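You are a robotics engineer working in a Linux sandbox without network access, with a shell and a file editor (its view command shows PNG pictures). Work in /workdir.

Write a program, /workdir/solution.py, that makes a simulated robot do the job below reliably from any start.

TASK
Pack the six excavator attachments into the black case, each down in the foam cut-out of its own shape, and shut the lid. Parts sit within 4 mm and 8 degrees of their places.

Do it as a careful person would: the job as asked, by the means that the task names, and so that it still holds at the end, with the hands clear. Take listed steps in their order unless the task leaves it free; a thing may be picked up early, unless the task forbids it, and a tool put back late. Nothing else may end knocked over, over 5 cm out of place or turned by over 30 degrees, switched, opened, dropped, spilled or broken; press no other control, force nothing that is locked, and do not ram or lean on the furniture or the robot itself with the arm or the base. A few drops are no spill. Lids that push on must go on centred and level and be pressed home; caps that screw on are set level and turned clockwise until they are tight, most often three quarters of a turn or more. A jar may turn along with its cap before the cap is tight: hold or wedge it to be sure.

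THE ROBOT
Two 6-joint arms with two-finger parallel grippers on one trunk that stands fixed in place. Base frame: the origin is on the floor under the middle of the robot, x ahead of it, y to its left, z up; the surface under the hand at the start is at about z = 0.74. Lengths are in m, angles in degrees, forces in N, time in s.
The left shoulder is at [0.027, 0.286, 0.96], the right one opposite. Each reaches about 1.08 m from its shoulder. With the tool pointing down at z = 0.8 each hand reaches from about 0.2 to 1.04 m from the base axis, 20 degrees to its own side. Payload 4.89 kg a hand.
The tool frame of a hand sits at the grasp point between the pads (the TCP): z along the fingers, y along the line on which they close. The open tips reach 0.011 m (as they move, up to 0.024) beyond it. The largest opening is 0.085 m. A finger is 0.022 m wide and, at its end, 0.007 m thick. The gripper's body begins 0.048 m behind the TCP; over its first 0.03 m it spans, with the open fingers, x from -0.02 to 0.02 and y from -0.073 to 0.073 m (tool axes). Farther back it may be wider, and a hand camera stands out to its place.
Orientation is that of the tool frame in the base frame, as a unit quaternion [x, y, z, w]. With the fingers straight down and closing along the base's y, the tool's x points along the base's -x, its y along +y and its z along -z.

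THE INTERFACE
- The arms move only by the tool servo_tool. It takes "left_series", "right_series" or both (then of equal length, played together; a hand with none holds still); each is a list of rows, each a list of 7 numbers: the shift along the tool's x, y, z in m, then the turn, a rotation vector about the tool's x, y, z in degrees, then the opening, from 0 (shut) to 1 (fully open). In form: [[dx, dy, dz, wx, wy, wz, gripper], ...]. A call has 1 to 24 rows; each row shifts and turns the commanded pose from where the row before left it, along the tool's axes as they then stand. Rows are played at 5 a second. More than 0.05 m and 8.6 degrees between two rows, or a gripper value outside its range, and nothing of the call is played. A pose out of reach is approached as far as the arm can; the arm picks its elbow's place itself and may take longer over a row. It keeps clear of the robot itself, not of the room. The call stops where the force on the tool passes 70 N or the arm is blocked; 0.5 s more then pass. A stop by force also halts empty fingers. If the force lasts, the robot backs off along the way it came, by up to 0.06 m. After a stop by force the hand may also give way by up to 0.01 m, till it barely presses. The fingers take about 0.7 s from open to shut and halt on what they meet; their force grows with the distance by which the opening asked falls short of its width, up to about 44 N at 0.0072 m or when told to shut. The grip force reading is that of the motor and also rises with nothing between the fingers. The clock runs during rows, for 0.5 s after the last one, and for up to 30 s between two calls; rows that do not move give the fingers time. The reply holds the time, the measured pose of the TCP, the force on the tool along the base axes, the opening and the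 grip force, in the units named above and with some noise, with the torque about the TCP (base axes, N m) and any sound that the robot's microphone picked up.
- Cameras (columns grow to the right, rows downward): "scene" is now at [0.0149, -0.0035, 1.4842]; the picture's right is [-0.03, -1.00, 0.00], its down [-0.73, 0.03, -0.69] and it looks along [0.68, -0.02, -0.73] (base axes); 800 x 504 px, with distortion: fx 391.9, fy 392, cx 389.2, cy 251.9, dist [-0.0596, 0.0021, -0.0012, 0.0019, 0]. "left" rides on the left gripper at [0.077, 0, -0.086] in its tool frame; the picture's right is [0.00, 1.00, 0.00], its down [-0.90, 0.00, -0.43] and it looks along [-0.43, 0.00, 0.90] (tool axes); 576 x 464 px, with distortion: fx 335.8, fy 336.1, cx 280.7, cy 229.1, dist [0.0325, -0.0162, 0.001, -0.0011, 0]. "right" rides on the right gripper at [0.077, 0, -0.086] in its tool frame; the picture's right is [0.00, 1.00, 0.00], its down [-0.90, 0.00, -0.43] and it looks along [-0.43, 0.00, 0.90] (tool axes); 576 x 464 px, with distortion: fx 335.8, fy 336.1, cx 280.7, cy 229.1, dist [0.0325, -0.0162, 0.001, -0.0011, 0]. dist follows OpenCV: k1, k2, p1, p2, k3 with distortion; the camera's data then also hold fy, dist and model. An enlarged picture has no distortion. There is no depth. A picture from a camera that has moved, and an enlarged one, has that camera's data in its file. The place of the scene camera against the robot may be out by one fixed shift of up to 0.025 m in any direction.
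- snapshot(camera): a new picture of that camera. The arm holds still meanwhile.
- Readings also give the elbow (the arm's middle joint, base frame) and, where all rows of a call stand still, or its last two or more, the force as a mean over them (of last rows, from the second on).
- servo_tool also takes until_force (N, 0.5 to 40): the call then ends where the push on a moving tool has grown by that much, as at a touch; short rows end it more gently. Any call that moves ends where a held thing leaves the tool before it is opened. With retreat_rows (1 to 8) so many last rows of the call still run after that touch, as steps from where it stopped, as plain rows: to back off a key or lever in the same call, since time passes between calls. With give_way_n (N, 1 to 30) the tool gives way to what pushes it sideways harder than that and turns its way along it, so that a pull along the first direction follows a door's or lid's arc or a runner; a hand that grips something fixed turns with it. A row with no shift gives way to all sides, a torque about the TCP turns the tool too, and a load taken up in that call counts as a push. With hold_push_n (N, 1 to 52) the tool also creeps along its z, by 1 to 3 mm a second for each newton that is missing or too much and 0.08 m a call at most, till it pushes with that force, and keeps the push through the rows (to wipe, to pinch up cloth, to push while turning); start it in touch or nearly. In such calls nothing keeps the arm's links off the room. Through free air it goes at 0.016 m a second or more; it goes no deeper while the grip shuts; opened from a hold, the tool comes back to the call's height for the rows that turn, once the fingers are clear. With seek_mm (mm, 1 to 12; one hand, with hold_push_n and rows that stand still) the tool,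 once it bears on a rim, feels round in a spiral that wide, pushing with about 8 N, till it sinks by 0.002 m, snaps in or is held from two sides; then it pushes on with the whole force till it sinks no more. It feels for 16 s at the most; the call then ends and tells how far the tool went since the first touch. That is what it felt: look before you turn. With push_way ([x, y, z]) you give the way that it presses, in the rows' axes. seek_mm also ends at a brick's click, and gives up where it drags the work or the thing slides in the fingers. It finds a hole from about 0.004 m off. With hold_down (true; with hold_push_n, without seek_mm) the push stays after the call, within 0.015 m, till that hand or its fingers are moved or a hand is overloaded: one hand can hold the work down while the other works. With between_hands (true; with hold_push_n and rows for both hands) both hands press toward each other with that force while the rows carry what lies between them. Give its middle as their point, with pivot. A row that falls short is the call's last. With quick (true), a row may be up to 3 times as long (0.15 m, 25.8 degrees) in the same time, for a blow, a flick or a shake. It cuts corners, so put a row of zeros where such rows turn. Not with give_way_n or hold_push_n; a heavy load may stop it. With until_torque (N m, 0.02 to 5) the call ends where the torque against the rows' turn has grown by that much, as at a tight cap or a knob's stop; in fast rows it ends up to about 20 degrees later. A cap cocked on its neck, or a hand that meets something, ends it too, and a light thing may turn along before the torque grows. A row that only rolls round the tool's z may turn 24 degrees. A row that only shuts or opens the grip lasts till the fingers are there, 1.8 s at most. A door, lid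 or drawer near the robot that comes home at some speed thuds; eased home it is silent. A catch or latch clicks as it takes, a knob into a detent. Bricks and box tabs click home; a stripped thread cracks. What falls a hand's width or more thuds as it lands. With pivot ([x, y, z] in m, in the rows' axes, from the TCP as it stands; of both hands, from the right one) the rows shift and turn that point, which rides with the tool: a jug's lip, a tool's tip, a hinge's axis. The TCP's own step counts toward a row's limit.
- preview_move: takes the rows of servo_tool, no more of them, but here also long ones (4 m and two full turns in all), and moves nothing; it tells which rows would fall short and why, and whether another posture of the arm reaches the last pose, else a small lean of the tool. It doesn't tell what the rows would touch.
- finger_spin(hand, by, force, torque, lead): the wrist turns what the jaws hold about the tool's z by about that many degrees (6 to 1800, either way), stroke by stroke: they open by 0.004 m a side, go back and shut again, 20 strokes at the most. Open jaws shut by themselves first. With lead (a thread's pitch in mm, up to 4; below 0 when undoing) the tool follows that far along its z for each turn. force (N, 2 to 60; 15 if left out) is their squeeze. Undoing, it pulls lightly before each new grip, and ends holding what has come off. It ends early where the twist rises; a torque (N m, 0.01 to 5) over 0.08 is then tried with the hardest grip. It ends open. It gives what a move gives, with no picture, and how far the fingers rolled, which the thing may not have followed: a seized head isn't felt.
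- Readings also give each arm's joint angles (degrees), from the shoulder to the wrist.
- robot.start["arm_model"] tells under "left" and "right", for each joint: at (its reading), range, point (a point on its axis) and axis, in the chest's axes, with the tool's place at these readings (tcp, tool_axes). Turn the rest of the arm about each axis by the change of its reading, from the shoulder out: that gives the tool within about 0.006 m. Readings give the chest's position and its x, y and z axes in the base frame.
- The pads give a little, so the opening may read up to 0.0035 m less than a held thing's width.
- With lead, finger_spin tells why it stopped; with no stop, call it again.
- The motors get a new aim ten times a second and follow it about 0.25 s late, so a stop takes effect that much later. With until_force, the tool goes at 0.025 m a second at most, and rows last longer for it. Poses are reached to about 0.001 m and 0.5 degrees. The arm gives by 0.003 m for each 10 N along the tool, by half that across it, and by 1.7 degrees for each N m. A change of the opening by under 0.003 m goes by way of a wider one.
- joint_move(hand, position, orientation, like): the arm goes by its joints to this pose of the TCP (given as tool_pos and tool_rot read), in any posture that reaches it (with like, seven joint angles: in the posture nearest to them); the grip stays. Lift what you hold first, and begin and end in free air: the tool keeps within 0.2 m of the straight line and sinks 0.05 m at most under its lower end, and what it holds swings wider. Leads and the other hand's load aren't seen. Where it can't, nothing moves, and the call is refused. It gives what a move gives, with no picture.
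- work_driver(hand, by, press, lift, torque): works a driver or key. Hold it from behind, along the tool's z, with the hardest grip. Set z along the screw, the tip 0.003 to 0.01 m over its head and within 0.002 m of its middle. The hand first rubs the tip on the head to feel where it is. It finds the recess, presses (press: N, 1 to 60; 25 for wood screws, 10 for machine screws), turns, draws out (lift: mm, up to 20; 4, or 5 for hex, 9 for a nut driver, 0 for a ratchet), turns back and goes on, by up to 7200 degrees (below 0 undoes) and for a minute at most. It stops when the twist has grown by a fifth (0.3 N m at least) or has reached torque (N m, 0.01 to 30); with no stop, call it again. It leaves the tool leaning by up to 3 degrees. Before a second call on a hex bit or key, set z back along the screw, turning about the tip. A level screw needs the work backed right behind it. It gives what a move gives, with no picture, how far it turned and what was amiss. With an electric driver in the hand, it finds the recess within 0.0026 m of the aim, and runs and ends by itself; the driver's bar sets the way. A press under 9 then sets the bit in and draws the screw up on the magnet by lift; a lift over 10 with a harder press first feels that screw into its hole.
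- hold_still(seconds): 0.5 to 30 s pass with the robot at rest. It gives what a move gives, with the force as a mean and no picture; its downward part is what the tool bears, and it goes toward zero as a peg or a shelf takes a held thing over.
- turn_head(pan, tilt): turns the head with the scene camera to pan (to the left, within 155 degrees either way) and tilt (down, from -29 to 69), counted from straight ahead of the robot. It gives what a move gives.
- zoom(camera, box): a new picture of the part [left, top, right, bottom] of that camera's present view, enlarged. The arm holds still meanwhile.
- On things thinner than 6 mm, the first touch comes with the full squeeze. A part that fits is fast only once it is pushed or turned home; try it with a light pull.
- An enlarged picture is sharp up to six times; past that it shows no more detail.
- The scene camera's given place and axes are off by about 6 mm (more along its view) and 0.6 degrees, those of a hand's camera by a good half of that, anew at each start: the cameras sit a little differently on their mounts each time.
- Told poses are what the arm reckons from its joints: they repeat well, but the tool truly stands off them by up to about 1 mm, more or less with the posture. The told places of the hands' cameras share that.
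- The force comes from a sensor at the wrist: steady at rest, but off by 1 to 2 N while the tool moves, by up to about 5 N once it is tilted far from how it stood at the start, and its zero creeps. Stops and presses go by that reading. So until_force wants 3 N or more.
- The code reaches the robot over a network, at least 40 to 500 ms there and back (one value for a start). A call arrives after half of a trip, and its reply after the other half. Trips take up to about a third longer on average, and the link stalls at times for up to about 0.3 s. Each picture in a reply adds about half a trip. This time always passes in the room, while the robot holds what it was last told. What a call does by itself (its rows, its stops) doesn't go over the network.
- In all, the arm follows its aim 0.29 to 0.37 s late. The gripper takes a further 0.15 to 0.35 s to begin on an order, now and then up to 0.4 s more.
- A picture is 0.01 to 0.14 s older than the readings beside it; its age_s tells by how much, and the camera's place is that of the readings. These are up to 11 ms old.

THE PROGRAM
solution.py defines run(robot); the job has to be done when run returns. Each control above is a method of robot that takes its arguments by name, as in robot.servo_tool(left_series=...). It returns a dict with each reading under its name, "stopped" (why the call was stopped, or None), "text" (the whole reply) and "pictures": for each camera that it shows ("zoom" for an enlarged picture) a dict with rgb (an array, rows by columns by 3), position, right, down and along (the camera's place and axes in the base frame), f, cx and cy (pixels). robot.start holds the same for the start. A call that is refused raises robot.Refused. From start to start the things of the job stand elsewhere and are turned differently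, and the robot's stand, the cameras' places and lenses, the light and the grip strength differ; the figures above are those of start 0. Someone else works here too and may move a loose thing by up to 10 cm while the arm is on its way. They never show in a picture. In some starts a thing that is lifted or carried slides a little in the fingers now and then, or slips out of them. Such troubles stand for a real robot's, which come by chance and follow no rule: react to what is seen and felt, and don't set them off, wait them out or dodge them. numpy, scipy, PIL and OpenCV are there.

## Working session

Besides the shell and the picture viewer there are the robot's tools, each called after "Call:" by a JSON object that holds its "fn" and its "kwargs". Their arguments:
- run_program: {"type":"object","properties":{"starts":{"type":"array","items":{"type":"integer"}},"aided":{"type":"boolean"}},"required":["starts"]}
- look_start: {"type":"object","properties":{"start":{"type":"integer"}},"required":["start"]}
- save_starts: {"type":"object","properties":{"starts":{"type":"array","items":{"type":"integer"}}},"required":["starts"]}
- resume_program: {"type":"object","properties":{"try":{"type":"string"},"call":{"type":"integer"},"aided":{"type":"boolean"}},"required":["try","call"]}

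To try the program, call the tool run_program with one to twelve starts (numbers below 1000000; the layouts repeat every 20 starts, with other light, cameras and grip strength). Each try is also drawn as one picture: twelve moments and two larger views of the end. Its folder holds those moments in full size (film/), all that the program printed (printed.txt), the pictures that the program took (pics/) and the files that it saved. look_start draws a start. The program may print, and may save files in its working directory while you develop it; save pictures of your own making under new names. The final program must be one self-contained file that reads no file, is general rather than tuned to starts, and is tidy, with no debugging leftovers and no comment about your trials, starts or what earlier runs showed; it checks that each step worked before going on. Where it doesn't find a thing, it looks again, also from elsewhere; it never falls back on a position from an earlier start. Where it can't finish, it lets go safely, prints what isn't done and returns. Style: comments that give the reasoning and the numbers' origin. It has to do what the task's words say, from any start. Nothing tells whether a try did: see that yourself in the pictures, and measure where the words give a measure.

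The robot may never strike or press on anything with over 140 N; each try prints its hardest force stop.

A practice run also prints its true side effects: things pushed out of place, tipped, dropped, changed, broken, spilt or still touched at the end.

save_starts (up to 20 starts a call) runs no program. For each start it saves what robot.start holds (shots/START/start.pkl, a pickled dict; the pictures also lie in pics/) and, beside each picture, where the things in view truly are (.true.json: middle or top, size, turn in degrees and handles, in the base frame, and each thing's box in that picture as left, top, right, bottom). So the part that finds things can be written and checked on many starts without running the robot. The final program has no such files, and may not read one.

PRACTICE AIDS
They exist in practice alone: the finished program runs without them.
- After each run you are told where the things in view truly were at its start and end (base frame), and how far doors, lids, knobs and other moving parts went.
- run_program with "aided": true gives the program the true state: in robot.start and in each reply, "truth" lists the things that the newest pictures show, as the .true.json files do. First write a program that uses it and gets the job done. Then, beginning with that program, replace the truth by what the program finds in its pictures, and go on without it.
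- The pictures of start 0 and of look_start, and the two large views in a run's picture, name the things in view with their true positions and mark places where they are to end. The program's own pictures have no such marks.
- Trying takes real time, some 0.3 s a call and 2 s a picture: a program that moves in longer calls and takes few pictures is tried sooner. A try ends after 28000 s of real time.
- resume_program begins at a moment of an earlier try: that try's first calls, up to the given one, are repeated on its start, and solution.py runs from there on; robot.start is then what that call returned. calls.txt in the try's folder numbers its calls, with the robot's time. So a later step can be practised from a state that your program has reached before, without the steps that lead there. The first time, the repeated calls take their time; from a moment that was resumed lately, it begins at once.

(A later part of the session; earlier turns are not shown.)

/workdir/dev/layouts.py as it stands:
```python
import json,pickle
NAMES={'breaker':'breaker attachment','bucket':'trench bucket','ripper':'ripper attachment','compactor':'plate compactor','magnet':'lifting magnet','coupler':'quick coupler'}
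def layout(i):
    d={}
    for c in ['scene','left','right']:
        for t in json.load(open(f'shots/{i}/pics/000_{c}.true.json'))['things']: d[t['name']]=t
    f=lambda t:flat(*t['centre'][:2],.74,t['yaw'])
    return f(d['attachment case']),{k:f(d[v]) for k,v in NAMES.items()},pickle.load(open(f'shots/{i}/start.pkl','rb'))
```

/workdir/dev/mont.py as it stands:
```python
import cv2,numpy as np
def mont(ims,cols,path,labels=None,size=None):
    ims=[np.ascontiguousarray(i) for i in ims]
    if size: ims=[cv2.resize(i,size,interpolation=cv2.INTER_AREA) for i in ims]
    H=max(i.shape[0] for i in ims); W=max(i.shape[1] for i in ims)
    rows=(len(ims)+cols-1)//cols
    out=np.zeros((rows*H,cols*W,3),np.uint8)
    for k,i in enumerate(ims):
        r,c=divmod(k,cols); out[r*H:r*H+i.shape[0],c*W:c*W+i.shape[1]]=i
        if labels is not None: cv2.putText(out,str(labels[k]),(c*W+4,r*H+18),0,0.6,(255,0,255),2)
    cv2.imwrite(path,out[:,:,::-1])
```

```bash
cd /workdir && sed -n 330,620p src/50_job.py; cat dev/debug.py dev/inject.py dev/tr.sh
```

```text
            pick = pose @ tool
            if tilt_of(pick) < 105:
                continue
            parts = TIPPED @ inv(tool)
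            tools = TIPPED.copy()
            tools[:, 2, 3] = self.table_z - (part.shape.corners @ parts[:, 2, :3].T + parts[:, 2, 3]).min(0)
            gaps = table.room(placed(tools, hand_balls(width + LET_GO)))
            # It has to land as planned from 7 degrees all round: those are the eight nearest directions.
            costs = np.where((gaps[:, :FINGER_BALLS].min(1) > 2 * MM) & (gaps[:, FINGER_BALLS:].min(1) > 9 * MM),
                             landing[directions.query(-parts[:, 2, :3], 8)[1]].max(1), np.inf)
            for hand in self.hands:
                key = part.name, hand.name, k
                to_pick = Space(hand.arm, obstacles, width + REACH_IN).strain([pick, shift(z=0.02) @ pick, pick @ shift(z=-STAND_OFF)])
                to_pick = 0.6 * to_pick.max() + penalty + 6 * self.failures[key] + self.bias(hand, pick) + 2 * RELAY_COST
                options += [Move(to_pick + costs[i], hand, key, width, pick, tools[i], inv(tool), True) for i in costs.argsort()[:3]]
        headings = np.array([spot @ shift(z=-self.table_z) @ turn("z", yaw) for spot in self.spots(part) for yaw in range(0, 360, 30)])
        moves = []
        for move in sorted(options, key=lambda m: m.cost)[:60 * bool(len(headings))]:
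            places = headings @ move.place
            costs = Space(move.hand.arm, obstacles, move.width + LET_GO).strain([places, places @ shift(z=-STAND_OFF)]).max(0)
            costs = 0.6 * costs + [3 * distance + angle / 90 for distance, angle in (apart(place, move.pick) for place in places)]
            moves.append(move._replace(cost=move.cost + costs.min(), place=places[costs.argmin()]))
        return moves

    def choose(self, part):
        moves = self.level_moves(part)
        if not moves or (tilt_of(self.where[part.name]) > 15 and min(move.cost for move in moves) > 25):
            moves += self.turning_moves(part)
        move = min(moves, key=lambda m: m.cost, default=None)
        if move is None or np.isinf(move.cost):
            raise Setback(f"no hand has room to take the {part.name} to its place")
        return move

    # -------------------------------------------------------------- one part

    def find_again(self, view, part):
        """Brings the poses of the part and of its neighbours up to date from a close picture."""
        known = self.where.pop(part.name)
        self.trail[part.name].append(known[:2, 3])
        result = refine([view], part, known, self.case, self.things())
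        for other in PARTS:
            if other.name not in self.packed and (other is not part or result.support < 0.7):
                find = self.sight(view, other, known[:2, 3], 0.2)
                if find and (find.support > result.support if other is part else find.merit > 1.15):
                    self.where[other.name] = find.pose
        if part.name not in self.where:
            if result.support < 0.58:
                raise Setback(f"the {part.name} is not where it was")
            self.where[part.name] = result.pose

    def take(self, part):
        """Grips the part. It may have been moved meanwhile, so it is found anew from just above."""
        seen_by = None
        for _ in range(6):
            move = self.choose(part)
            hand, above = move.hand, move.pick @ shift(z=-STAND_OFF)
            distance, angle = apart(hand.pose, above)
            self.make_way(hand)
            if abs(hand.asked - move.width - REACH_IN) > 1 * MM:
                hand.fingers(move.width + REACH_IN)
            hand.travel(above, self.space(hand))
            if seen_by is hand and distance < 0.03 and angle < 15:
                break
            self.find_again(hand.look(), part)
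            seen_by = hand
        else:
            raise Setback(f"the {part.name} keeps changing its place")
        pose = self.where[part.name]
        if hand.move(move.pick, until_force=6):
            result = fit([hand.look()], part.shape, pose, spread((3, 3, 1.5), (1, 1, 3)), 3 * MM, self.things(part) + [(self.case, BASE)])
            if result.support > 0.5 and apart(result.pose, pose)[0] < 3.5 * MM:
                hand.fingers(0.0)
                # The pads give by up to 3.5 mm.
                if -5 * MM < hand.opening - move.width < 3 * MM:
                    self.trodden.append(self.where.pop(part.name)[:2, 3])
                    return move
                hand.fingers(move.width + REACH_IN)
        self.failures[move.key] += 0.3
        hand.move(above)
        raise Setback(f"the {part.name} could not be gripped")

    def hold_in(self, view, hand, part, held):
        """The part's pose in the tool. It can slide between the pads and swing about the line through them."""
        pads = hand.pose @ shift(z=tip_reach(hand.opening) - 6 * MM)

        def trial(pose, change=np.eye(4)):
            return fit([view], part.shape, pads @ change @ inv(pads) @ pose, spread((3, 0.7, 2), (0.7, 4, 2)), 3 * MM,
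                       self.things(), pads)
        best = trial(hand.pose @ held)
        if best.support < 0.7:
            changes = [shift(x * MM, 0, z * MM) @ turn("y", swing)
                       for x, z, swing in itertools.product((-10, -5, 0, 5, 10), (-5, 0, 5), range(-24, 25, 8))]
            changes += [turn(axis, angle) for axis in "xz" for angle in (-8, -4, 4, 8)]
            best = trial(max((trial(hand.pose @ held, change) for change in changes), key=lambda f: f.support).pose)
        if best.support < 0.55:
            raise Setback(f"the {part.name} does not sit in the fingers as it was taken")
        return inv(hand.pose) @ best.pose

    def bring(self, hand, part, held, goal):
        """Carries the part to just over the goal, no higher than the things around it ask for."""
        space = self.space(hand, load=(held, part.shape))
        tools = np.array([shift(z=lift) @ goal @ inv(held) for lift in np.arange(0.026, 0.08, 0.004)])
        hand.travel(tools[np.argmax(np.minimum(space.room(tools), 0.013))], space, 0.013, 0.03)

    def insert(self, part, move):
        """Lowers the held part into its cut-out. Part and foam are measured in one picture, so that
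        the errors of the arm and of the camera's place drop out."""
        hand, held = move.hand, move.held
        seat = inv(self.case) @ move.place @ held
        self.bring(hand, part, held, self.case @ seat)
        over = shift(z=(FOAM - FLOOR + 5) * MM)
        # If it lands on the foam, it is tried again a little to each side.
        offsets = [(0, 0), (0, 0), (1, 0), (-1, 0), (0, 1), (0, -1)]
        for _ in range(12):
            view = hand.look()
            held = self.hold_in(view, hand, part, held)
            goal = self.follow_case(view, self.case, [(hand.pose @ held, part.shape)]) @ seat
            tool = goal @ shift(*np.array(offsets[0]) * 1.2 * MM) @ inv(held)
            fingers, rest, spare, _ = self.space(hand).gaps([tool, over @ tool])
            if fingers.min() < -2 * MM or rest.min() < 3 * MM or spare.min() < 1 * MM:
                raise Setback(f"the {part.name} has slid too far in the fingers")
            distance, angle = apart(hand.pose, over @ tool)
            if not hand.move(over @ tool, 0.01, until_force=5):
                break
            if distance > 4 * MM or angle > 3:
                continue
            # Rows of 1.5 mm keep the push small: the arm stops 0.3 s late.
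            hand.move(shift(z=-1.5 * MM) @ tool, 1.5 * MM, until_force=5)
            if (hand.pose @ held)[2, 3] - goal[2, 3] < 4 * MM or not hand.holding():
                return
            hand.move(over @ tool, 0.01)
            offsets.pop(0)
            if not offsets:
                break
        raise Setback(f"the {part.name} does not go into its cut-out")

    def set_down(self, hand, part, held):
        """Lowers the part until it touches, and lets go."""
        if hand.holding():
            foot = carry(hand.pose @ held, part.shape.corners)[:, 2].min()
            hand.move(shift(z=self.table_z - foot - 2 * MM) @ hand.aim, 2 * MM, until_force=5)
        if hand.holding():
            pose = hand.pose @ held
            self.where[part.name] = level(pose, self.table_z) if tilt_of(pose) < 60 else pose
            hand.fingers(hand.opening + 2 * MM + LET_GO)
        hand.move(hand.aim @ shift(z=-STAND_OFF), 0.008)

    def put_aside(self, hand, part, held):
        """Sets the part down on the nearest free spot; where it is, if there is no way to one."""
        goals = [spot @ turn("z", yaw) for spot in self.spots(part) for yaw in range(0, 360, 30)]
        space = Space(hand.arm, self.obstacles(hand), hand.opening + LET_GO)
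        costs = [space.strain(goal @ inv(held)) + np.dot(apart(goal, hand.pose @ held), (20, 1 / 60)) for goal in goals]
        if np.isfinite(costs).any():
            with suppress(Setback):
                self.bring(hand, part, held, goals[np.argmin(costs)])
        self.set_down(hand, part, held)

    def pack(self, part):
        """One move of a part: into its cut-out, or to a better spot."""
        move = self.take(part)
        hand, first = move.hand, len(move.hand.track)
        try:
            if not hand.move(shift(z=0.02) @ hand.aim, 0.01) or not hand.holding():
                raise Setback(f"the {part.name} could not be lifted")
            if move.relay:
                self.bring(hand, part, move.held, move.place @ move.held)
                return self.set_down(hand, part, move.held)
            self.insert(part, move)
        except Setback:
            if not hand.holding():
                hand.move(shift(z=0.04) @ hand.aim)
                raise Setback(f"the {part.name} slipped out") from None
            self.failures[move.key] += 1
            self.put_aside(hand, part, move.held)
            raise
        finally:
            self.trail[part.name] += hand.track[first:]
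        if hand.holding():
            hand.fingers(hand.opening + 2 * MM + LET_GO)
        hand.move(shift(z=0.04) @ hand.aim, 0.015)
        view = hand.look()
        pose = self.seated(view, self.follow_case(view, self.case, [(self.case @ part.seat, part.shape)]), part)
        if pose is None:
            raise Setback(f"the {part.name} is not down in its cut-out")
        self.packed[part.name] = pose

    def pack_all(self):
        """Packs the parts in their order, which leaves the fingers most room. One that is lost or lies on
        the case comes first; one that keeps giving trouble waits until the others have had their turn."""
        def rank(part):
            urgent = part in self.lost() or off_case(self.case, carry(self.where[part.name], part.shape.corners)).min() < 0
            return tries[part.name] // 4 - urgent
        tries, unsure = Counter(), False
        while max(tries.values(), default=0) < 16:
            waiting = [part for part in PARTS if part.name not in self.packed]
            try:
                if unsure or not waiting:
                    tries["review"] += 0.5
                    self.review()
                    unsure = False
                    if len(self.packed) == len(PARTS):
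                        return
                    continue
                part = min(waiting, key=rank)
                tries[part.name] += 1
                if part in self.lost():
                    self.search()
                else:
                    self.pack(part)
            except Setback as setback:
                print("Setback:", setback)
                unsure = bool(self.lost()) or "case" in str(setback)
        raise Setback("the tries are used up")

    # -------------------------------------------------------------- the lid

    def lid_sweeps(self):
        """The sweeps that an arm can make, the plainest first."""
        kinds = [(0, (first, 0, last), swivel) for last in (55, 59, 48) for first in (0, -20, -35) for swivel in (0, 25, -25)]
        kinds += [(edge, (first, middle, last), -edge * swivel) for last in (45, 52, 35)
                  for first, middle in ((0, 0), (20, 20), (32, 32), (41, 41), (-15, 0)) for swivel in (40, 55, 20) for edge in (1, -1)]
        obstacles, lid = self.obstacles(None, lid=False), Obstacles(-1.0, [(np.eye(4), LID_BOXES)])
        for kind in kinds:
            angles, sweep, openings = lid_sweep(self.case, self.lid, *kind)
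            if openings[-1] > FULL_OPENING:
                continue
            to_lid = np.array([inv(lid_frame(self.case, angle)) for angle in angles])
            found = []
            for hand, flip in itertools.product(self.hands, (0, 180)):
                tools = sweep @ turn("z", flip)
                path = np.r_[[tools[0] @ shift(z=-0.045)], tools]
                fingers, rest, spare, roll = Space(hand.arm, obstacles, openings[-1]).gaps(path)
                if spare.min() > 0.01 and rest.min() > 9 * MM and fingers.min() > -3 * MM:
                    bodies = [np.r_[placed(T @ tool[None], hand_balls(opening)[FINGER_BALLS:])[0], placed(T[None], links)[0]]
                              for T, tool, opening, links in zip(to_lid, tools, openings, hand.arm.solve(tools)[2])]
                    if lid.room(np.array(bodies)).min() > 0:
                        found.append((np.abs(roll).max() / 900 - spare.min(), hand, tools))
            if found:
                yield (*min(found, key=lambda f: f[0])[1:], openings, angles)

    def measure_lid(self):
        for view in self.case_views():
            angle, support = lid_angle(view, self.case, np.arange(0, LID_OPEN + 1, 2.5))
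            if support > 0.55:
                self.lid = angle
                return
        raise Setback("the lid could not be seen")

    def shut_lid(self):
        if self.lid > 60:  # lower than that it sinks by itself
            hand, tools, openings, angles = next(self.lid_sweeps(), (None,) * 4)
            if hand is None:
                raise Setback("no hand can follow the lid")
            self.make_way(hand)
            hand.fingers(openings[0])
            hand.travel(tools[0] @ shift(z=-0.045), self.space(hand))
            if hand.move(tools[0], until_force=6):
                hand.play(tools[1:], openings[1:], until_force=20)
            reached = angles[np.argmin([apart(hand.pose, tool)[0] for tool in tools])]
            self.lid = reached if reached > 65 else 0.0
            hand.fingers(FULL_OPENING)
            hand.move(hand.aim @ shift(z=-0.05))
        self.measure_lid()
        if self.lid > 1.0:  # 4 mm at the front edge
            raise Setback(f"the lid stands {self.lid:.0f} degrees open")


def attempt(step, tries=3):
    """Whether a step works within a few tries."""
    for _ in range(tries):
        try:
            step()
            return True
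        except Setback as setback:
            print("Setback:", setback)
    return False


def run(robot):
    job = Job(robot)
    done = attempt(job.survey) and attempt(job.pack_all, 1) and attempt(job.shut_lid)
    for hand in job.hands:
        attempt(lambda: job.rest(hand))
    if done:
        print("All six parts are packed and the lid is shut.")
    else:
        print("Not done:", *(f"the {part.name} is not packed;" for part in PARTS if part.name not in job.packed),
              "the lid is not shut.")


# ================================================================== development harness
import pickle as _pk, time as _tm, traceback as _tb
_NAMES={'breaker':'breaker attachment','bucket':'trench bucket','ripper':'ripper attachment','compactor':'plate compactor','magnet':'lifting magnet','coupler':'quick coupler'}
_LOG=[]; _TXT=[]; _TRUTH={}; _T=[0.0]; _VIEWS=[]; _N=[0]
def _say(*a): _TXT.append(f"[{_N[0]:3d} {_T[0]:6.1f}] "+' '.join(str(x) for x in a))
def _p(T): return f"({T[0,3]*1000:.1f} {T[1,3]*1000:.1f} {T[2,3]*1000:.1f} yaw {yaw_of(T):.1f} tilt {min(tilt_of(T),180-tilt_of(T)):.1f})"
def _d(T): v=untwist(T); return '['+' '.join(f"{a:.1f}" for a in np.r_[v[:3]*1000,np.degrees(v[3:])])+']'
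class _Robot:
    def __init__(s,r): s.r=r; s.start=r.start; s.Refused=r.Refused
    def __getattr__(s,n):
        f=getattr(s.r,n)
        def g(**k):
            r=f(**k); _N[0]+=1; _T[0]=r.get('t',_T[0])
            for t in r.get('truth') or []:
                if isinstance(t,dict): _TRUTH[t['name']]=t
            if n=='servo_tool':
                h='left' if 'left_series' in k else 'right'
                extra=[l[:110] for l in r['text'].split('\n') if 'heard' in l or 'leant' in l or 'out of reach' in l]
                _say('   servo',h,len(k[h+'_series']),'uf',k.get('until_force'),'pos',r[h+'_tool_pos'],'F',r[h+'_ft_force'],'op',r[h+'_opening'],r[h+'_grip_force'],str(r['stopped'] or '')[:75],extra or '')
                _LOG.append(('servo',_N[0],k,r['text']))
            return r
        return g
_vi=View.__init__
def _view_init(self,picture,camera,own=()):
    _vi(self,picture,camera,own); self.id=len(_VIEWS); self.fits=[]
    _VIEWS.append(dict(call=_N[0],pic={k:v for k,v in picture.items() if k!='rgb'},png=cv2.imencode('.png',picture['rgb'])[1],cam=camera.name,fix=camera.fix,
        tool=own[0][0] if own else None,opening=_JOB[0].hands[HANDS.index(camera.name)].opening if own else None,truth=dict(_TRUTH),fits=self.fits,
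        case=_JOB[0].case,where=dict(_JOB[0].where),packed=dict(_JOB[0].packed)))
    _say('view',self.id,camera.name)
View.__init__=_view_init
_fit=fit
def fit(views,shape,guess,*a,**k):
    r=_fit(views,shape,guess,*a,**k); view=views[0]
    name=next((p.name for p in PARTS if p.shape is shape),'lid' if shape is LID else 'foam')
    view.fits.append((name,guess,r.pose,r.support,r.seen))
    import sys; who=sys._getframe(1).f_code.co_name
    if who not in('<listcomp>','<genexpr>','find_part','trial','refine','find_case','follow_case'): _say('  fit',who,name,f"sup {r.support:.2f} n {r.seen}",_p(r.pose),'moved',_d(inv(guess)@r.pose))
    return r
def _truth(name):
    t=_TRUTH.get(_NAMES.get(name,name)); return t and (t['centre'],t.get('yaw'),t.get('tilt'),t.get('now'))
def _wrap(cls,name,after):
    f=getattr(cls,name)
    def g(self,*a,**k):
        r=f(self,*a,**k); after(self,r,*a); return r
    setattr(cls,name,g)
_wrap(Job,'survey',lambda s,r:_say('SURVEY case',_p(s.case),_truth('attachment case'),[_d(c.fix) for c in(s.hands[0].camera,s.hands[1].camera,s.head)],{k:_p(v) for k,v in s.where.items()}))
_wrap(Job,'sight',lambda s,r,v,p,*a:r and _say('  sight',v.id,p.name,_p(r.pose),f"{r.merit:.2f}/{r.support:.2f}",_truth(p.name)))
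_wrap(Job,'choose',lambda s,r,p,*a:_say('CHOOSE',p.name,r and (r.hand.name,p.grips.index(r.key[2]) if r.key[2] in p.grips else f'T{r.key[2]} w{r.width*1000:.0f} to {tilt_of(r.place@r.held):.0f}',round(float(r.cost),1),_p(r.pick),_p(r.place),r.relay)))
_wrap(Job,'hold_in',lambda s,r,v,h,p,held:_say('  hold change',_d(r@inv(held)),'n',len(v.fits),'sup',round(max(f[3] for f in v.fits),2)))
_wrap(Job,'follow_case',lambda s,r,v,*b:_say('  follow',_d(inv(s.case)@r),'n',sum(f[0]=='foam' for f in v.fits),'sup',round(max(f[3] for f in v.fits if f[0]=='foam'),2)))
_wrap(Job,'insert',lambda s,r,p,m:_say('INSERTED',p.name,'tool z',round(m.hand.pose[2,3]*1000,1),'nominal',round(m.place[2,3]*1000,1)))
_wrap(Job,'seated',lambda s,r,v,c,p:_say('SEATED',p.name,r is not None and _d(inv(p.seat)@r),_truth(p.name),'goal',_p(s.case@p.seat)))
def _w(s,p): return p.name in s.where and (_p(s.where[p.name]),round(tilt_of(s.where[p.name])),np.round(carry(s.where[p.name],p.shape.middle)*1000).tolist())
_wrap(Job,'inspect',lambda s,r,p,pl:_say('INSPECT',p.name,np.round(pl,3),_w(s,p),_truth(p.name)))
_wrap(Job,'find_again',lambda s,r,v,p:_say('  AGAIN',p.name,_w(s,p),_truth(p.name)))
_JOB=[None]; _ji=Job.__init__
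def _job_init(self,robot): _JOB[0]=self; _ji(self,robot)
Job.__init__=_job_init
_print=print
def print(*a): _say('PRINT',*a); _print(f"[{_N[0]}]",*a)
_run=run
def run(robot):
    t=_tm.time()
    try: _run(_Robot(robot))
    except Exception: _say(_tb.format_exc()); _print(_tb.format_exc()[-900:])
    open('trace.txt','w').write('\n'.join(_TXT)); _pk.dump(dict(views=_VIEWS,log=_LOG),open('views.pkl','wb'))
    _print('real',round(_tm.time()-t),'cpu',round(_tm.process_time()))


# drops some parts in mid carry, near or over the case
_RNG=[None]; _LEFT=[3]; _DONE=Counter()
_bring=Job.bring
def bring(self,hand,part,held,goal):
    if _RNG[0] is None: _RNG[0]=np.random.default_rng(int(self.case[0,3]*1e8))
    rng=_RNG[0]
    if _LEFT[0] and not _DONE[part.name] and off_case(self.case,goal[:3,3])<0 and rng.random()<.65:
        space=self.space(hand,load=(held,part.shape))
        tools=np.array([shift(z=lift)@goal@inv(held) for lift in np.arange(0.026,0.08,0.004)])
        corners=space.route(hand.aim,tools[np.argmax(np.minimum(space.room(tools),0.013))],0.013)
        q=np.vstack([chart_line(a,b,.003,1)[1:] for a,b in zip(corners,corners[1:])]); T=from_chart(q)
        off=off_case(self.case,(T@held)[:,:3,3]); w=(off<.025)*np.where(off>-.02,3.,1.)
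        k=rng.choice(len(T),p=w/w.sum())
        hand.play(T[list(range(7,k,8))+[k]])
        if hand.holding():
            _LEFT[0]-=1; _DONE[part.name]+=1
            hand.fingers(hand.opening+.016); hand.move(shift(z=.03)@hand.aim); hand.fingers(0.); hand.look(); t=_TRUTH.get(_NAMES[part.name])
            _VIEWS[-1]['drop']=part.name
            print('DROP',part.name,np.round(carry(inv(self.case),(T[k]@held)[:3,3])*1000),'->',np.round(carry(inv(self.case),t['centre'])*1000),'tilt',t['tilt'])
        raise Setback('stopped')
    return _bring(self,hand,part,held,goal)
Job.bring=bring
#!/bin/bash
awk -v a=$2 -v b=$3 '{s=substr($0,2,3)+0; if(s>=a&&s<=b)print}' /workdir/runs/$1/trace.txt | cut -c1-${4:-190}
```

```bash
cd /workdir && ls runs runs/014* | head -60; grep -n -E "CHOOSE|INSPECT|PRINT|AGAIN" runs/014*0/trace.txt 2>/dev/null | cut -c1-260 | head -60
```

```text
runs:
002_start6
003_start6
004_start6
005_start20
005_start21
005_start22
005_start23
005_start24
005_start25
005_start26
005_start27
005_start28
005_start29
006_start6
007_start0
007_start2
007_start3
007_start4
007_start5
007_start9
008_start2
008_start7
008_start8
008_start9
009_start10
009_start11
009_start3
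009_start4
009_start5
009_start9
010_start0
010_start1
010_start16
010_start19
011_start1
012_start1
013_start0
013_start1
013_start12
013_start2
013_start4
013_start5
014_start0
014_start13
014_start18
014_start3
014_start6
014_start9

runs/014_start0:
calls.txt
film
film.png
pics
printed.txt
solution.py
trace.txt
views.pkl

87:[ 24   50.0] CHOOSE compactor ('right', 0, 0.9, '(653.6 -377.4 784.5 yaw 133.6 tilt 0.2)', '(776.6 -103.3 796.4 yaw -90.4 tilt 0.0)', False)
92:[ 28   68.3]   AGAIN compactor ('(654.0 -377.2 740.2 yaw 133.4 tilt 0.2)', 0, [654.0, -377.0, 763.0]) ([0.654, -0.376, 0.763], 134.0, 0, None)
93:[ 28   68.3] CHOOSE compactor ('right', 0, -1.1, '(654.1 -377.1 784.2 yaw 133.4 tilt 0.2)', '(776.6 -103.3 796.4 yaw -90.4 tilt 0.0)', False)
105:[ 38   88.0] PRINT DROP compactor [ -62. -110.   48.] -> [ -61. -136.   37.] tilt 38
107:[ 39   89.4] PRINT Setback: the compactor slipped out
123:[ 48  103.6] INSPECT compactor [ 0.749 -0.195] ('(741.3 -179.6 758.5 yaw -90.7 tilt 37.8)', 38, [741.0, -194.0, 777.0]) ([0.742, -0.194, 0.777], -90.0, 38, None)
124:[ 48  103.6] CHOOSE compactor ('right', 0, 1.9, '(741.1 -206.6 793.3 yaw 89.3 tilt 37.8)', '(776.6 -103.3 796.4 yaw -90.4 tilt 0.0)', False)
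129:[ 51  129.9]   AGAIN compactor ('(741.7 -180.6 758.5 yaw -90.2 tilt 37.7)', 38, [742.0, -195.0, 777.0]) ([0.742, -0.194, 0.777], -90.0, 38, None)
130:[ 51  129.9] CHOOSE compactor ('right', 0, -0.1, '(741.4 -207.5 793.4 yaw 89.8 tilt 37.7)', '(776.6 -103.3 796.4 yaw -90.4 tilt 0.0)', False)
158:[ 68  159.5] CHOOSE breaker ('left', 0, 4.2, '(774.7 233.2 784.3 yaw -105.6 tilt 15.0)', '(731.6 -6.0 796.6 yaw 179.6 tilt 15.0)', False)
163:[ 72  169.9]   AGAIN breaker ('(776.8 245.4 740.5 yaw 74.7 tilt 0.2)', 0, [777.0, 245.0, 757.0]) ([0.778, 0.246, 0.756], 75.0, 0, None)
164:[ 72  169.9] CHOOSE breaker ('left', 0, 2.2, '(773.4 233.3 784.9 yaw -105.3 tilt 15.2)', '(731.6 -6.0 796.6 yaw 179.6 tilt 15.0)', False)
176:[ 82  190.2] PRINT DROP breaker [-170.   26.   48.] -> [-174.   23.   39.] tilt 22
178:[ 83  191.6] PRINT Setback: the breaker slipped out
192:[ 86  195.9] CHOOSE breaker ('right', 0, 3.0, '(600.3 -34.2 808.0 yaw -179.8 tilt 13.8)', '(728.5 -5.9 794.6 yaw 179.6 tilt 0.0)', False)
200:[ 91  209.5]   AGAIN breaker ('(636.5 -34.3 763.8 yaw 0.4 tilt 21.5)', 22, [630.0, -35.0, 779.0]) ([0.63, -0.034, 0.779], 1.0, 22, None)
201:[ 91  209.5] CHOOSE breaker ('right', 0, 1.0, '(606.2 -35.0 797.3 yaw -179.6 tilt 21.5)', '(728.5 -5.9 794.6 yaw 179.6 tilt 0.0)', False)
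233:[110  237.2] CHOOSE bucket ('right', 0, 2.6, '(808.5 -264.7 779.9 yaw -52.6 tilt 5.0)', '(867.7 -9.9 792.1 yaw 179.6 tilt 5.0)', False)
237:[113  244.0]   AGAIN bucket ('(799.1 -251.7 740.3 yaw 126.0 tilt 0.1)', 0, [799.0, -251.0, 757.0]) ([0.799, -0.251, 0.757], 126.0, 0, None)
238:[113  244.0] CHOOSE bucket ('right', 0, 0.6, '(808.8 -264.6 780.2 yaw -54.0 tilt 4.9)', '(867.7 -9.9 792.1 yaw 179.6 tilt 5.0)', False)
270:[132  272.0] CHOOSE ripper ('right', 0, 3.3, '(591.4 -105.8 781.7 yaw 174.9 tilt 4.9)', '(703.5 -128.7 794.8 yaw 89.6 tilt 5.0)', False)
275:[136  277.9]   AGAIN ripper ('(559.8 -97.5 739.8 yaw 174.6 tilt 0.4)', 0, [560.0, -97.0, 756.0]) ([0.56, -0.097, 0.756], 175.0, 0, None)
276:[136  277.9] CHOOSE ripper ('right', 0, 1.3, '(591.4 -105.5 782.1 yaw 174.6 tilt 5.2)', '(703.5 -128.7 794.8 yaw 89.6 tilt 5.0)', False)
288:[146  294.9] PRINT DROP ripper [-171.  -33.   51.] -> [-191.  -46.   23.] tilt 90
290:[147  296.2] PRINT Setback: the ripper slipped out
317:[157  315.4] INSPECT ripper [ 0.613 -0.111] ('(627.4 -95.9 763.0 yaw 116.9 tilt 89.6)', 90, [613.0, -103.0, 763.0]) ([0.613, -0.103, 0.763], 117.0, 90, None)
318:[157  315.4] CHOOSE ripper ('right', 'T129 w31 to 43', 29.0, '(613.5 -104.7 774.1 yaw 116.8 tilt 18.9)', '(620.0 -240.0 788.7 yaw 77.0 tilt 58.0)', True)
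322:[160  340.2]   AGAIN ripper ('(627.7 -96.2 763.0 yaw 116.9 tilt 90.0)', 90, [613.0, -104.0, 763.0]) ([0.613, -0.103, 0.763], 117.0, 90, None)
323:[160  340.2] CHOOSE ripper ('right', 'T129 w31 to 43', 27.3, '(614.0 -105.0 774.2 yaw 116.9 tilt 18.4)', '(620.0 -240.0 788.7 yaw 77.0 tilt 58.0)', True)
334:[169  361.3] CHOOSE ripper ('right', 0, 2.6, '(604.3 -254.1 782.6 yaw -117.9 tilt 5.0)', '(703.5 -128.7 794.8 yaw -90.4 tilt 5.0)', False)
339:[173  370.2] PRINT Setback: the ripper is not where it was
364:[182  387.2] INSPECT ripper [ 0.58  -0.231] ('(601.8 -221.5 763.1 yaw 101.3 tilt 89.6)', 90, [586.0, -225.0, 763.0]) ([0.586, -0.224, 0.763], 101.0, 90, None)
365:[182  387.2] CHOOSE coupler ('right', 0, 8.7, '(563.5 284.5 781.8 yaw -111.2 tilt 5.2)', '(913.3 -104.1 794.2 yaw -21.5 tilt 5.0)', False)
370:[186  416.4]   AGAIN coupler ('(561.9 279.9 739.8 yaw 0.1 tilt 0.2)', 0, [562.0, 280.0, 756.0]) ([0.562, 0.28, 0.756], 0.0, 0, None)
371:[186  416.4] CHOOSE coupler ('right', 0, 6.6, '(563.9 284.4 781.7 yaw -111.0 tilt 5.2)', '(913.3 -104.1 794.2 yaw -21.5 tilt 5.0)', False)
400:[204  447.2] CHOOSE magnet ('left', 0, 15.2, '(680.3 140.1 793.5 yaw 89.8 tilt 29.9)', '(574.3 3.3 793.4 yaw 150.0 tilt 30.0)', True)
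405:[208  459.8]   AGAIN magnet ('(678.7 132.5 740.3 yaw -0.6 tilt 0.2)', 0, [679.0, 133.0, 762.0]) ([0.679, 0.134, 0.762], 49.0, 0, None)
406:[208  459.8] CHOOSE magnet ('left', 0, 13.3, '(678.7 139.2 793.7 yaw 89.4 tilt 30.2)', '(574.3 3.3 793.4 yaw 150.0 tilt 30.0)', True)
418:[218  483.6] CHOOSE magnet ('right', 0, 2.0, '(582.1 -0.3 791.2 yaw -150.0 tilt 0.0)', '(843.6 -113.7 803.3 yaw 179.6 tilt 0.0)', False)
423:[222  494.3]   AGAIN magnet ('(580.5 -0.2 740.3 yaw 58.7 tilt 0.2)', 0, [581.0, -0.0, 762.0]) ([0.581, 0.0, 0.762], 110.0, 0, None)
424:[222  494.3] CHOOSE magnet ('right', 0, 0.0, '(580.6 -0.0 791.4 yaw -151.3 tilt 0.2)', '(843.6 -113.7 803.3 yaw 179.6 tilt 0.0)', False)
453:[240  521.9] CHOOSE ripper ('right', 'T130 w31 to 38', 26.1, '(585.3 -221.7 771.9 yaw -79.0 tilt 34.3)', '(620.0 -240.0 783.8 yaw -90.0 tilt 52.0)', True)
459:[245  533.7]   AGAIN ripper ('(601.6 -221.3 763.3 yaw 101.4 tilt 89.5)', 90, [586.0, -225.0, 763.0]) ([0.586, -0.224, 0.763], 101.0, 90, None)
460:[245  533.7] CHOOSE ripper ('right', 'T130 w31 to 38', 24.1, '(585.1 -221.7 772.2 yaw -78.9 tilt 33.2)', '(620.0 -240.0 783.8 yaw -90.0 tilt 52.0)', True)
471:[254  553.7] CHOOSE ripper ('right', 0, 2.6, '(604.9 -264.4 782.6 yaw -114.3 tilt 5.0)', '(703.5 -128.7 794.8 yaw -90.4 tilt 5.0)', False)
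475:[257  558.6] PRINT Setback: the ripper is not where it was
506:[266  575.8] INSPECT ripper [ 0.583 -0.238] ('(605.6 -229.7 762.9 yaw 97.6 tilt 90.0)', 90, [590.0, -232.0, 763.0]) ([0.59, -0.232, 0.763], 98.0, 90, None)
507:[266  575.8] CHOOSE ripper ('right', 'T130 w31 to 38', 26.0, '(589.1 -228.8 771.8 yaw -82.4 tilt 34.3)', '(620.0 -240.0 783.8 yaw -90.0 tilt 52.0)', True)
512:[270  605.4]   AGAIN ripper ('(605.6 -229.8 763.1 yaw 97.7 tilt 89.7)', 90, [590.0, -232.0, 763.0]) ([0.59, -0.232, 0.763], 98.0, 90, None)
513:[270  605.4] CHOOSE ripper ('right', 'T130 w31 to 38', 24.0, '(589.1 -228.8 772.0 yaw -82.5 tilt 34.7)', '(620.0 -240.0 783.8 yaw -90.0 tilt 52.0)', True)
524:[279  624.9] CHOOSE ripper ('right', 0, 2.6, '(605.7 -265.0 782.6 yaw -114.2 tilt 5.0)', '(703.5 -128.7 794.8 yaw -90.4 tilt 5.0)', False)
528:[282  629.9] PRINT Setback: the ripper is not where it was
559:[291  646.8] INSPECT ripper [ 0.582 -0.236] ('(607.0 -230.2 763.2 yaw 90.1 tilt 89.3)', 91, [591.0, -230.0, 763.0]) ([0.591, -0.23, 0.763], 90.0, 90, None)
560:[291  646.8] CHOOSE ripper ('right', 'T130 w31 to 38', 25.9, '(590.7 -227.2 771.9 yaw -90.3 tilt 34.0)', '(620.0 -240.0 783.8 yaw -90.0 tilt 52.0)', True)
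565:[295  674.0]   AGAIN ripper ('(606.8 -230.3 763.0 yaw 90.1 tilt 90.0)', 90, [591.0, -231.0, 763.0]) ([0.591, -0.23, 0.763], 90.0, 90, None)
566:[295  674.0] CHOOSE ripper ('right', 'T130 w31 to 38', 23.9, '(590.6 -227.4 772.0 yaw -89.9 tilt 33.4)', '(620.0 -240.0 783.8 yaw -90.0 tilt 52.0)', True)
577:[304  693.4] CHOOSE ripper ('right', 0, 2.6, '(605.8 -264.8 782.6 yaw -114.5 tilt 5.0)', '(703.5 -128.7 794.8 yaw -90.4 tilt 5.0)', False)
581:[307  698.2] PRINT Setback: the ripper is not where it was
607:[310  702.1] CHOOSE ripper ('right', 0, 2.6, '(580.9 -247.5 782.6 yaw -117.4 tilt 5.1)', '(703.5 -128.7 794.8 yaw -90.4 tilt 5.0)', False)
610:[312  707.9] PRINT Setback: the ripper is not where it was
```

```bash
cd /workdir && cat dev/lib.py dev/t8.py; ls dev; cat shots/0/pics/*scene*.true.json | head -60
```

```text
import glob,time,pickle,re,json,sys
for f in sorted(glob.glob('src/*.py'))+['dev/layouts.py','dev/mont.py']: exec(open(f).read())
class R: pass
def setup(i):
    case,P,s=layout(i%20); r=R(); r.start=s; j=Job(r); j.case=case; j.where=dict(P)
    for h in j.hands: h.pose=h.aim=flat(0.42,0.56*h.side,.74+HIGH,-45*h.side)@DOWN
    return j
def load(run): return pickle.load(open(f'runs/{run}/views.pkl','rb'))
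def val(text,key): return np.array(json.loads(re.search(re.escape(key)+r': (\[.*\])',text).group(1)))
def reading(d,n,h):
    t=[l for l in d['log'] if l[1]==n][0][3]
    return frame(Rotation.from_quat(val(t,h+'_tool_rot')).as_matrix(),val(t,h+'_tool_pos')),val(t,h+'_joint angles'),val(t,h+'_elbow'),t
def mkview(v,cams=None):
    pic=dict(v['pic'],rgb=cv2.imdecode(v['png'],1)); c=R(); c.fix=v['fix']; c.name=v['cam']
    return View(pic,c,[(v['tool'],finger_shape(v['opening']))] if v['tool'] is not None else [])
def overlay(view,items,im=None):
    im=view.rgb.copy() if im is None else im
    for pose,shape,col in items:
        pts=visible_edges(view.pose[:3,3],shape,pose,view.own)[0]
        px,ok=view.pixels(carry(inv(view.pose)@pose,pts))
        for p in px[ok]: cv2.circle(im,tuple(np.round(p).astype(int)),1,col,-1) if im.shape[1]>700 else im.__setitem__((int(round(p[1])),int(round(p[0]))),col)
    return im
PART={p.name:p for p in PARTS}
exec(open('dev/lib.py').read())
def rand_layout(seed):
    r=np.random.default_rng(seed); j=setup(seed%20)
    if seed<20: return j
    cx,cy=r.uniform(.64,.83),r.uniform(-.15,.155); yaw=r.uniform(-180,180) if seed%2 else r.normal(-80,50)
    j.case=flat(cx,cy,.74,yaw); j.where={}
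    for p in PARTS:
        side=1 if p.name in('breaker','magnet','coupler') else -1
        for _ in range(1000):
            pose=flat(np.clip(cx+r.uniform(-.25,.18),.45,.93),cy+side*r.uniform(.16,.45),.74,r.uniform(-180,180))
            if abs(pose[1,3])>.5 or np.hypot(pose[0,3]-.06,abs(pose[1,3])-.42)>.9: continue
            ob=j.obstacles(None); ob.table_z=0; pts=carry(pose,p.shape.points[::10]); pts=np.r_[pts,pts+(0,0,.05)]
            if ob.room(np.c_[pts,0*pts[:,0]],.06).min()>.035: break
        j.where[p.name]=pose
    return j
if __name__=='__main__':
  for i in range(int(sys.argv[1]),int(sys.argv[2])):
    j=rand_layout(i); out=[]; t0=time.time(); todo=list(PARTS); n=0; worst=0; bad=False
    while todo and n<16:
        part=todo.pop(0); n+=1
        try: m=j.choose(part)
        except Setback: out.append(part.name[:4]+':NONE'); todo.append(part); continue
        h=m.hand; h.opening=m.width+REACH_IN; worst=max(worst,m.cost)
        a=j.space(h).route(h.aim,m.pick@shift(z=-STAND_OFF),0.02)
        j.trodden.append(j.where.pop(part.name)[:2,3])
        h.opening=m.width; sp=j.space(h,None,(m.held,part.shape))
        tools=np.array([shift(z=l)@m.place for l in np.arange(0.026,0.08,0.004)]); g=tools[np.argmax(np.minimum(sp.room(tools),0.013))]
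        b=sp.route(shift(z=.02)@m.pick,g,0.013)
        if m.relay: j.where[part.name]=m.place@m.held; todo.insert(0,part)
        else: j.packed[part.name]=part.seat
        h.opening+=LET_GO
        c=j.space(h).route(shift(z=.04)@m.place,h.aim,0.03)
        if m.relay or m.cost>14 or any(q is None for q in(a,b,c)) or m.key[2] not in part.grips:
            out.append(f"{part.name[:4]}{'>R' if m.relay else ''}:{h.name[0]}{part.grips.index(m.key[2]) if m.key[2] in part.grips else 'T'} l{180-tilt_of(m.pick):.0f} c{m.cost:.0f} "+'/'.join('X' if q is None else str(len(q)) for q in(a,b,c)))
    sw=list(itertools.islice(j.lid_sweeps(),1)); rt=sw and j.space(sw[0][0]).route(sw[0][0].aim,sw[0][1][0]@shift(z=-.045),.02)
    print(i,'FAIL' if todo else 'ok',np.round(j.case[:2,3],2),round(yaw_of(j.case)),'|'.join(out),'lid',sw and (sw[0][0].name,None if rt is None else len(rt)),round(time.time()-t0),flush=True)
build.sh
c1.py
c2.py
c3.py
c4.py
c5.py
c6.py
case.json
case_a.json
debug.py
dropdata.py
e1.py
e2.py
e3.py
e4.py
explib.py
fit.py
g1.py
geo.py
inject.py
l1.py
l2.py
layouts.py
lib.py
lidonly.py
m0.py
m1.py
mont.py
p1.py
p2.py
parts.json
pm.py
replay.py
s1.py
s2.py
s3.py
shape.py
t1.py
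t2.py
t3.py
t4.py
t5.py
t6.py
t7.py
t8.py
tr.sh
v1.py
v2.py
{"time_s": 0.0, "things": [{"name": "attachment case", "centre": [0.805, -0.058, 0.756], "size": [0.3, 0.21, 0.032], "yaw": 0.0, "tilt": 0, "foot_top_z": [0.74, 0.772], "box": [357, 179, 444, 265]}, {"name": "breaker attachment", "centre": [0.778, 0.246, 0.756], "size": [0.14, 0.044, 0.032], "yaw": 75.0, "tilt": 0, "foot_top_z": [0.74, 0.772], "box": [260, 220, 312, 242]}, {"name": "trench bucket", "centre": [0.799, -0.251, 0.757], "size": [0.089, 0.058, 0.034], "yaw": 126.0, "tilt": 0, "foot_top_z": [0.74, 0.774], "box": [449, 203, 486, 225]}, {"name": "ripper attachment", "centre": [0.56, -0.097, 0.756], "size": [0.094, 0.05, 0.033], "yaw": 175.0, "tilt": 0, "foot_top_z": [0.74, 0.773], "box": [409, 269, 432, 308]}, {"name": "plate compactor", "centre": [0.654, -0.376, 0.763], "size": [0.074, 0.046, 0.046], "yaw": 134.0, "tilt": 0, "foot_top_z": [0.74, 0.786], "box": [512, 242, 542, 271]}, {"name": "lifting magnet", "centre": [0.679, 0.134, 0.762], "size": [0.054, 0.054, 0.044], "yaw": 49.0, "tilt": 0, "foot_top_z": [0.74, 0.784], "box": [313, 245, 336, 267]}, {"name": "quick coupler", "centre": [0.562, 0.28, 0.756], "size": [0.058, 0.042, 0.032], "yaw": 0.0, "tilt": 0, "foot_top_z": [0.74, 0.772], "box": [245, 280, 269, 308]}, {"name": "attachment case lid", "centre": [0.805, 0.098, 0.874], "handles": [[0.805, 0.098, 0.988]], "moves": "turns", "axis": [-1.0, 0.0, 0.0], "pivot": [0.805, 0.05, 0.772], "now": 100.0, "shut_open": [0.0, 100.0], "box": [315, 115, 359, 258]}]}
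```

```bash
cd /workdir && grep -E "SURVEY|DROP" runs/014_start6/trace.txt runs/014_start18/trace.txt | cut -c1-420; grep -h -B2 -A0 "slipped" runs/00[789]*/printed.txt runs/010*/printed.txt | head -40; for r in runs/00[789]* runs/010*; do echo -n "$r: "; grep -c -i "slipped\|left the" $r/trace.txt; done
```

```text
runs/014_start6/trace.txt:[ 22   47.8] SURVEY case (699.6 -108.5 740.0 yaw -90.2 tilt 0.0) ([0.699, -0.108, 0.756], -90.0, 0, None) ['[0.6 1.8 2.4 0.2 -0.0 -0.3]', '[-1.3 -1.5 3.8 0.1 0.3 0.2]', '[4.6 1.3 0.3 -0.1 -0.0 -0.9]'] {'compactor': '(690.5 -484.3 740.1 yaw 135.9 tilt 0.3)', 'breaker': '(710.4 117.2 739.7 yaw 166.4 tilt 0.1)', 'bucket': '(886.9 -371.7 740.0 yaw 98.1 tilt 0.1)', 'ripper': '(639.9 -359.9 739.7 
runs/014_start6/trace.txt:[ 36   87.2] PRINT DROP compactor [137. -34.  46.] -> [133. -23.  54.] tilt 7
runs/014_start6/trace.txt:[ 71  153.5] PRINT DROP breaker [-103.   46.   48.] -> [-99.  48.  45.] tilt 3
runs/014_start6/trace.txt:[128  258.0] PRINT DROP ripper [  23. -115.   70.] -> [-378. -240. -721.] tilt 90
runs/014_start18/trace.txt:[ 22   46.4] SURVEY case (642.8 -81.9 740.0 yaw -7.4 tilt 0.0) ([0.642, -0.082, 0.756], -7.0, 0, None) ['[1.2 1.0 -3.4 0.1 0.1 0.0]', '[1.9 0.4 6.4 -0.3 -0.1 -0.0]', '[7.2 -8.1 10.0 0.0 0.3 -0.8]'] {'compactor': '(517.1 -455.8 739.7 yaw 75.4 tilt 0.1)', 'breaker': '(711.4 180.9 739.8 yaw -160.0 tilt 0.2)', 'bucket': '(658.4 -334.3 740.0 yaw 53.8 tilt 0.1)', 'ripper': '(518.6 -272.4 739.8 ya
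runs/014_start18/trace.txt:[ 59  136.4] PRINT DROP breaker [-171.   25.   48.] -> [-499. -285. -724.] tilt 0
runs/014_start18/trace.txt:[416  878.6] PRINT DROP bucket [ 70. -36.  45.] -> [ 71. -33.  45.] tilt 0
runs/014_start18/trace.txt:[497 1038.9] PRINT DROP ripper [-111. -107.   48.] -> [-463.   79. -678.] tilt 0
[32] Setback: the compactor slipped out
--
[132] Setback: the magnet slipped out
[148] Setback: the compactor slipped out
--
[68] Setback: the bucket slipped out
--
[46] Setback: no hand has room to take the breaker to its place
[53] Setback: the bucket could not be gripped
[108] Setback: the coupler slipped out
[150] Setback: the magnet slipped out
[188] Setback: the breaker slipped out
[216] Setback: the breaker slipped out
--
[54] Setback: the breaker slipped out
runs/007_start0: 0
runs/007_start2: 0
runs/007_start3: 0
runs/007_start4: 0
runs/007_start5: 0
runs/007_start9: 0
runs/008_start2: 0
runs/008_start7: 2
runs/008_start8: 4
runs/008_start9: 2
runs/009_start10: 0
runs/009_start11: 0
runs/009_start3: 0
runs/009_start4: 0
runs/009_start5: 1
runs/009_start9: 0
runs/010_start0: 0
runs/010_start1: 8
runs/010_start16: 2
runs/010_start19: 0
```

```bash
cd /workdir && cat dev/mont.py dev/layouts.py; python3 - <<'E'
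import cv2,numpy as np,glob
ims=[]
for i in range(20):
    f=glob.glob(f'shots/{i}/pics/*scene.png')
    im=cv2.imread(f[0]); im=im[60:470,130:670]; im=cv2.resize(im,None,fx=.72,fy=.72,interpolation=cv2.INTER_AREA)
    cv2.putText(im,str(i),(5,22),0,.8,(0,0,255),2); ims.append(im)
cv2.imwrite('tmp/v.png',np.vstack([np.hstack(ims[k:k+5]) for k in range(0,20,5)]))
E
```

```text
import cv2,numpy as np
def mont(ims,cols,path,labels=None,size=None):
    ims=[np.ascontiguousarray(i) for i in ims]
    if size: ims=[cv2.resize(i,size,interpolation=cv2.INTER_AREA) for i in ims]
    H=max(i.shape[0] for i in ims); W=max(i.shape[1] for i in ims)
    rows=(len(ims)+cols-1)//cols
    out=np.zeros((rows*H,cols*W,3),np.uint8)
    for k,i in enumerate(ims):
        r,c=divmod(k,cols); out[r*H:r*H+i.shape[0],c*W:c*W+i.shape[1]]=i
        if labels is not None: cv2.putText(out,str(labels[k]),(c*W+4,r*H+18),0,0.6,(255,0,255),2)
    cv2.imwrite(path,out[:,:,::-1])
import json,pickle
NAMES={'breaker':'breaker attachment','bucket':'trench bucket','ripper':'ripper attachment','compactor':'plate compactor','magnet':'lifting magnet','coupler':'quick coupler'}
def layout(i):
    d={}
    for c in ['scene','left','right']:
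        for t in json.load(open(f'shots/{i}/pics/000_{c}.true.json'))['things']: d[t['name']]=t
    f=lambda t:flat(*t['centre'][:2],.74,t['yaw'])
    return f(d['attachment case']),{k:f(d[v]) for k,v in NAMES.items()},pickle.load(open(f'shots/{i}/start.pkl','rb'))
```

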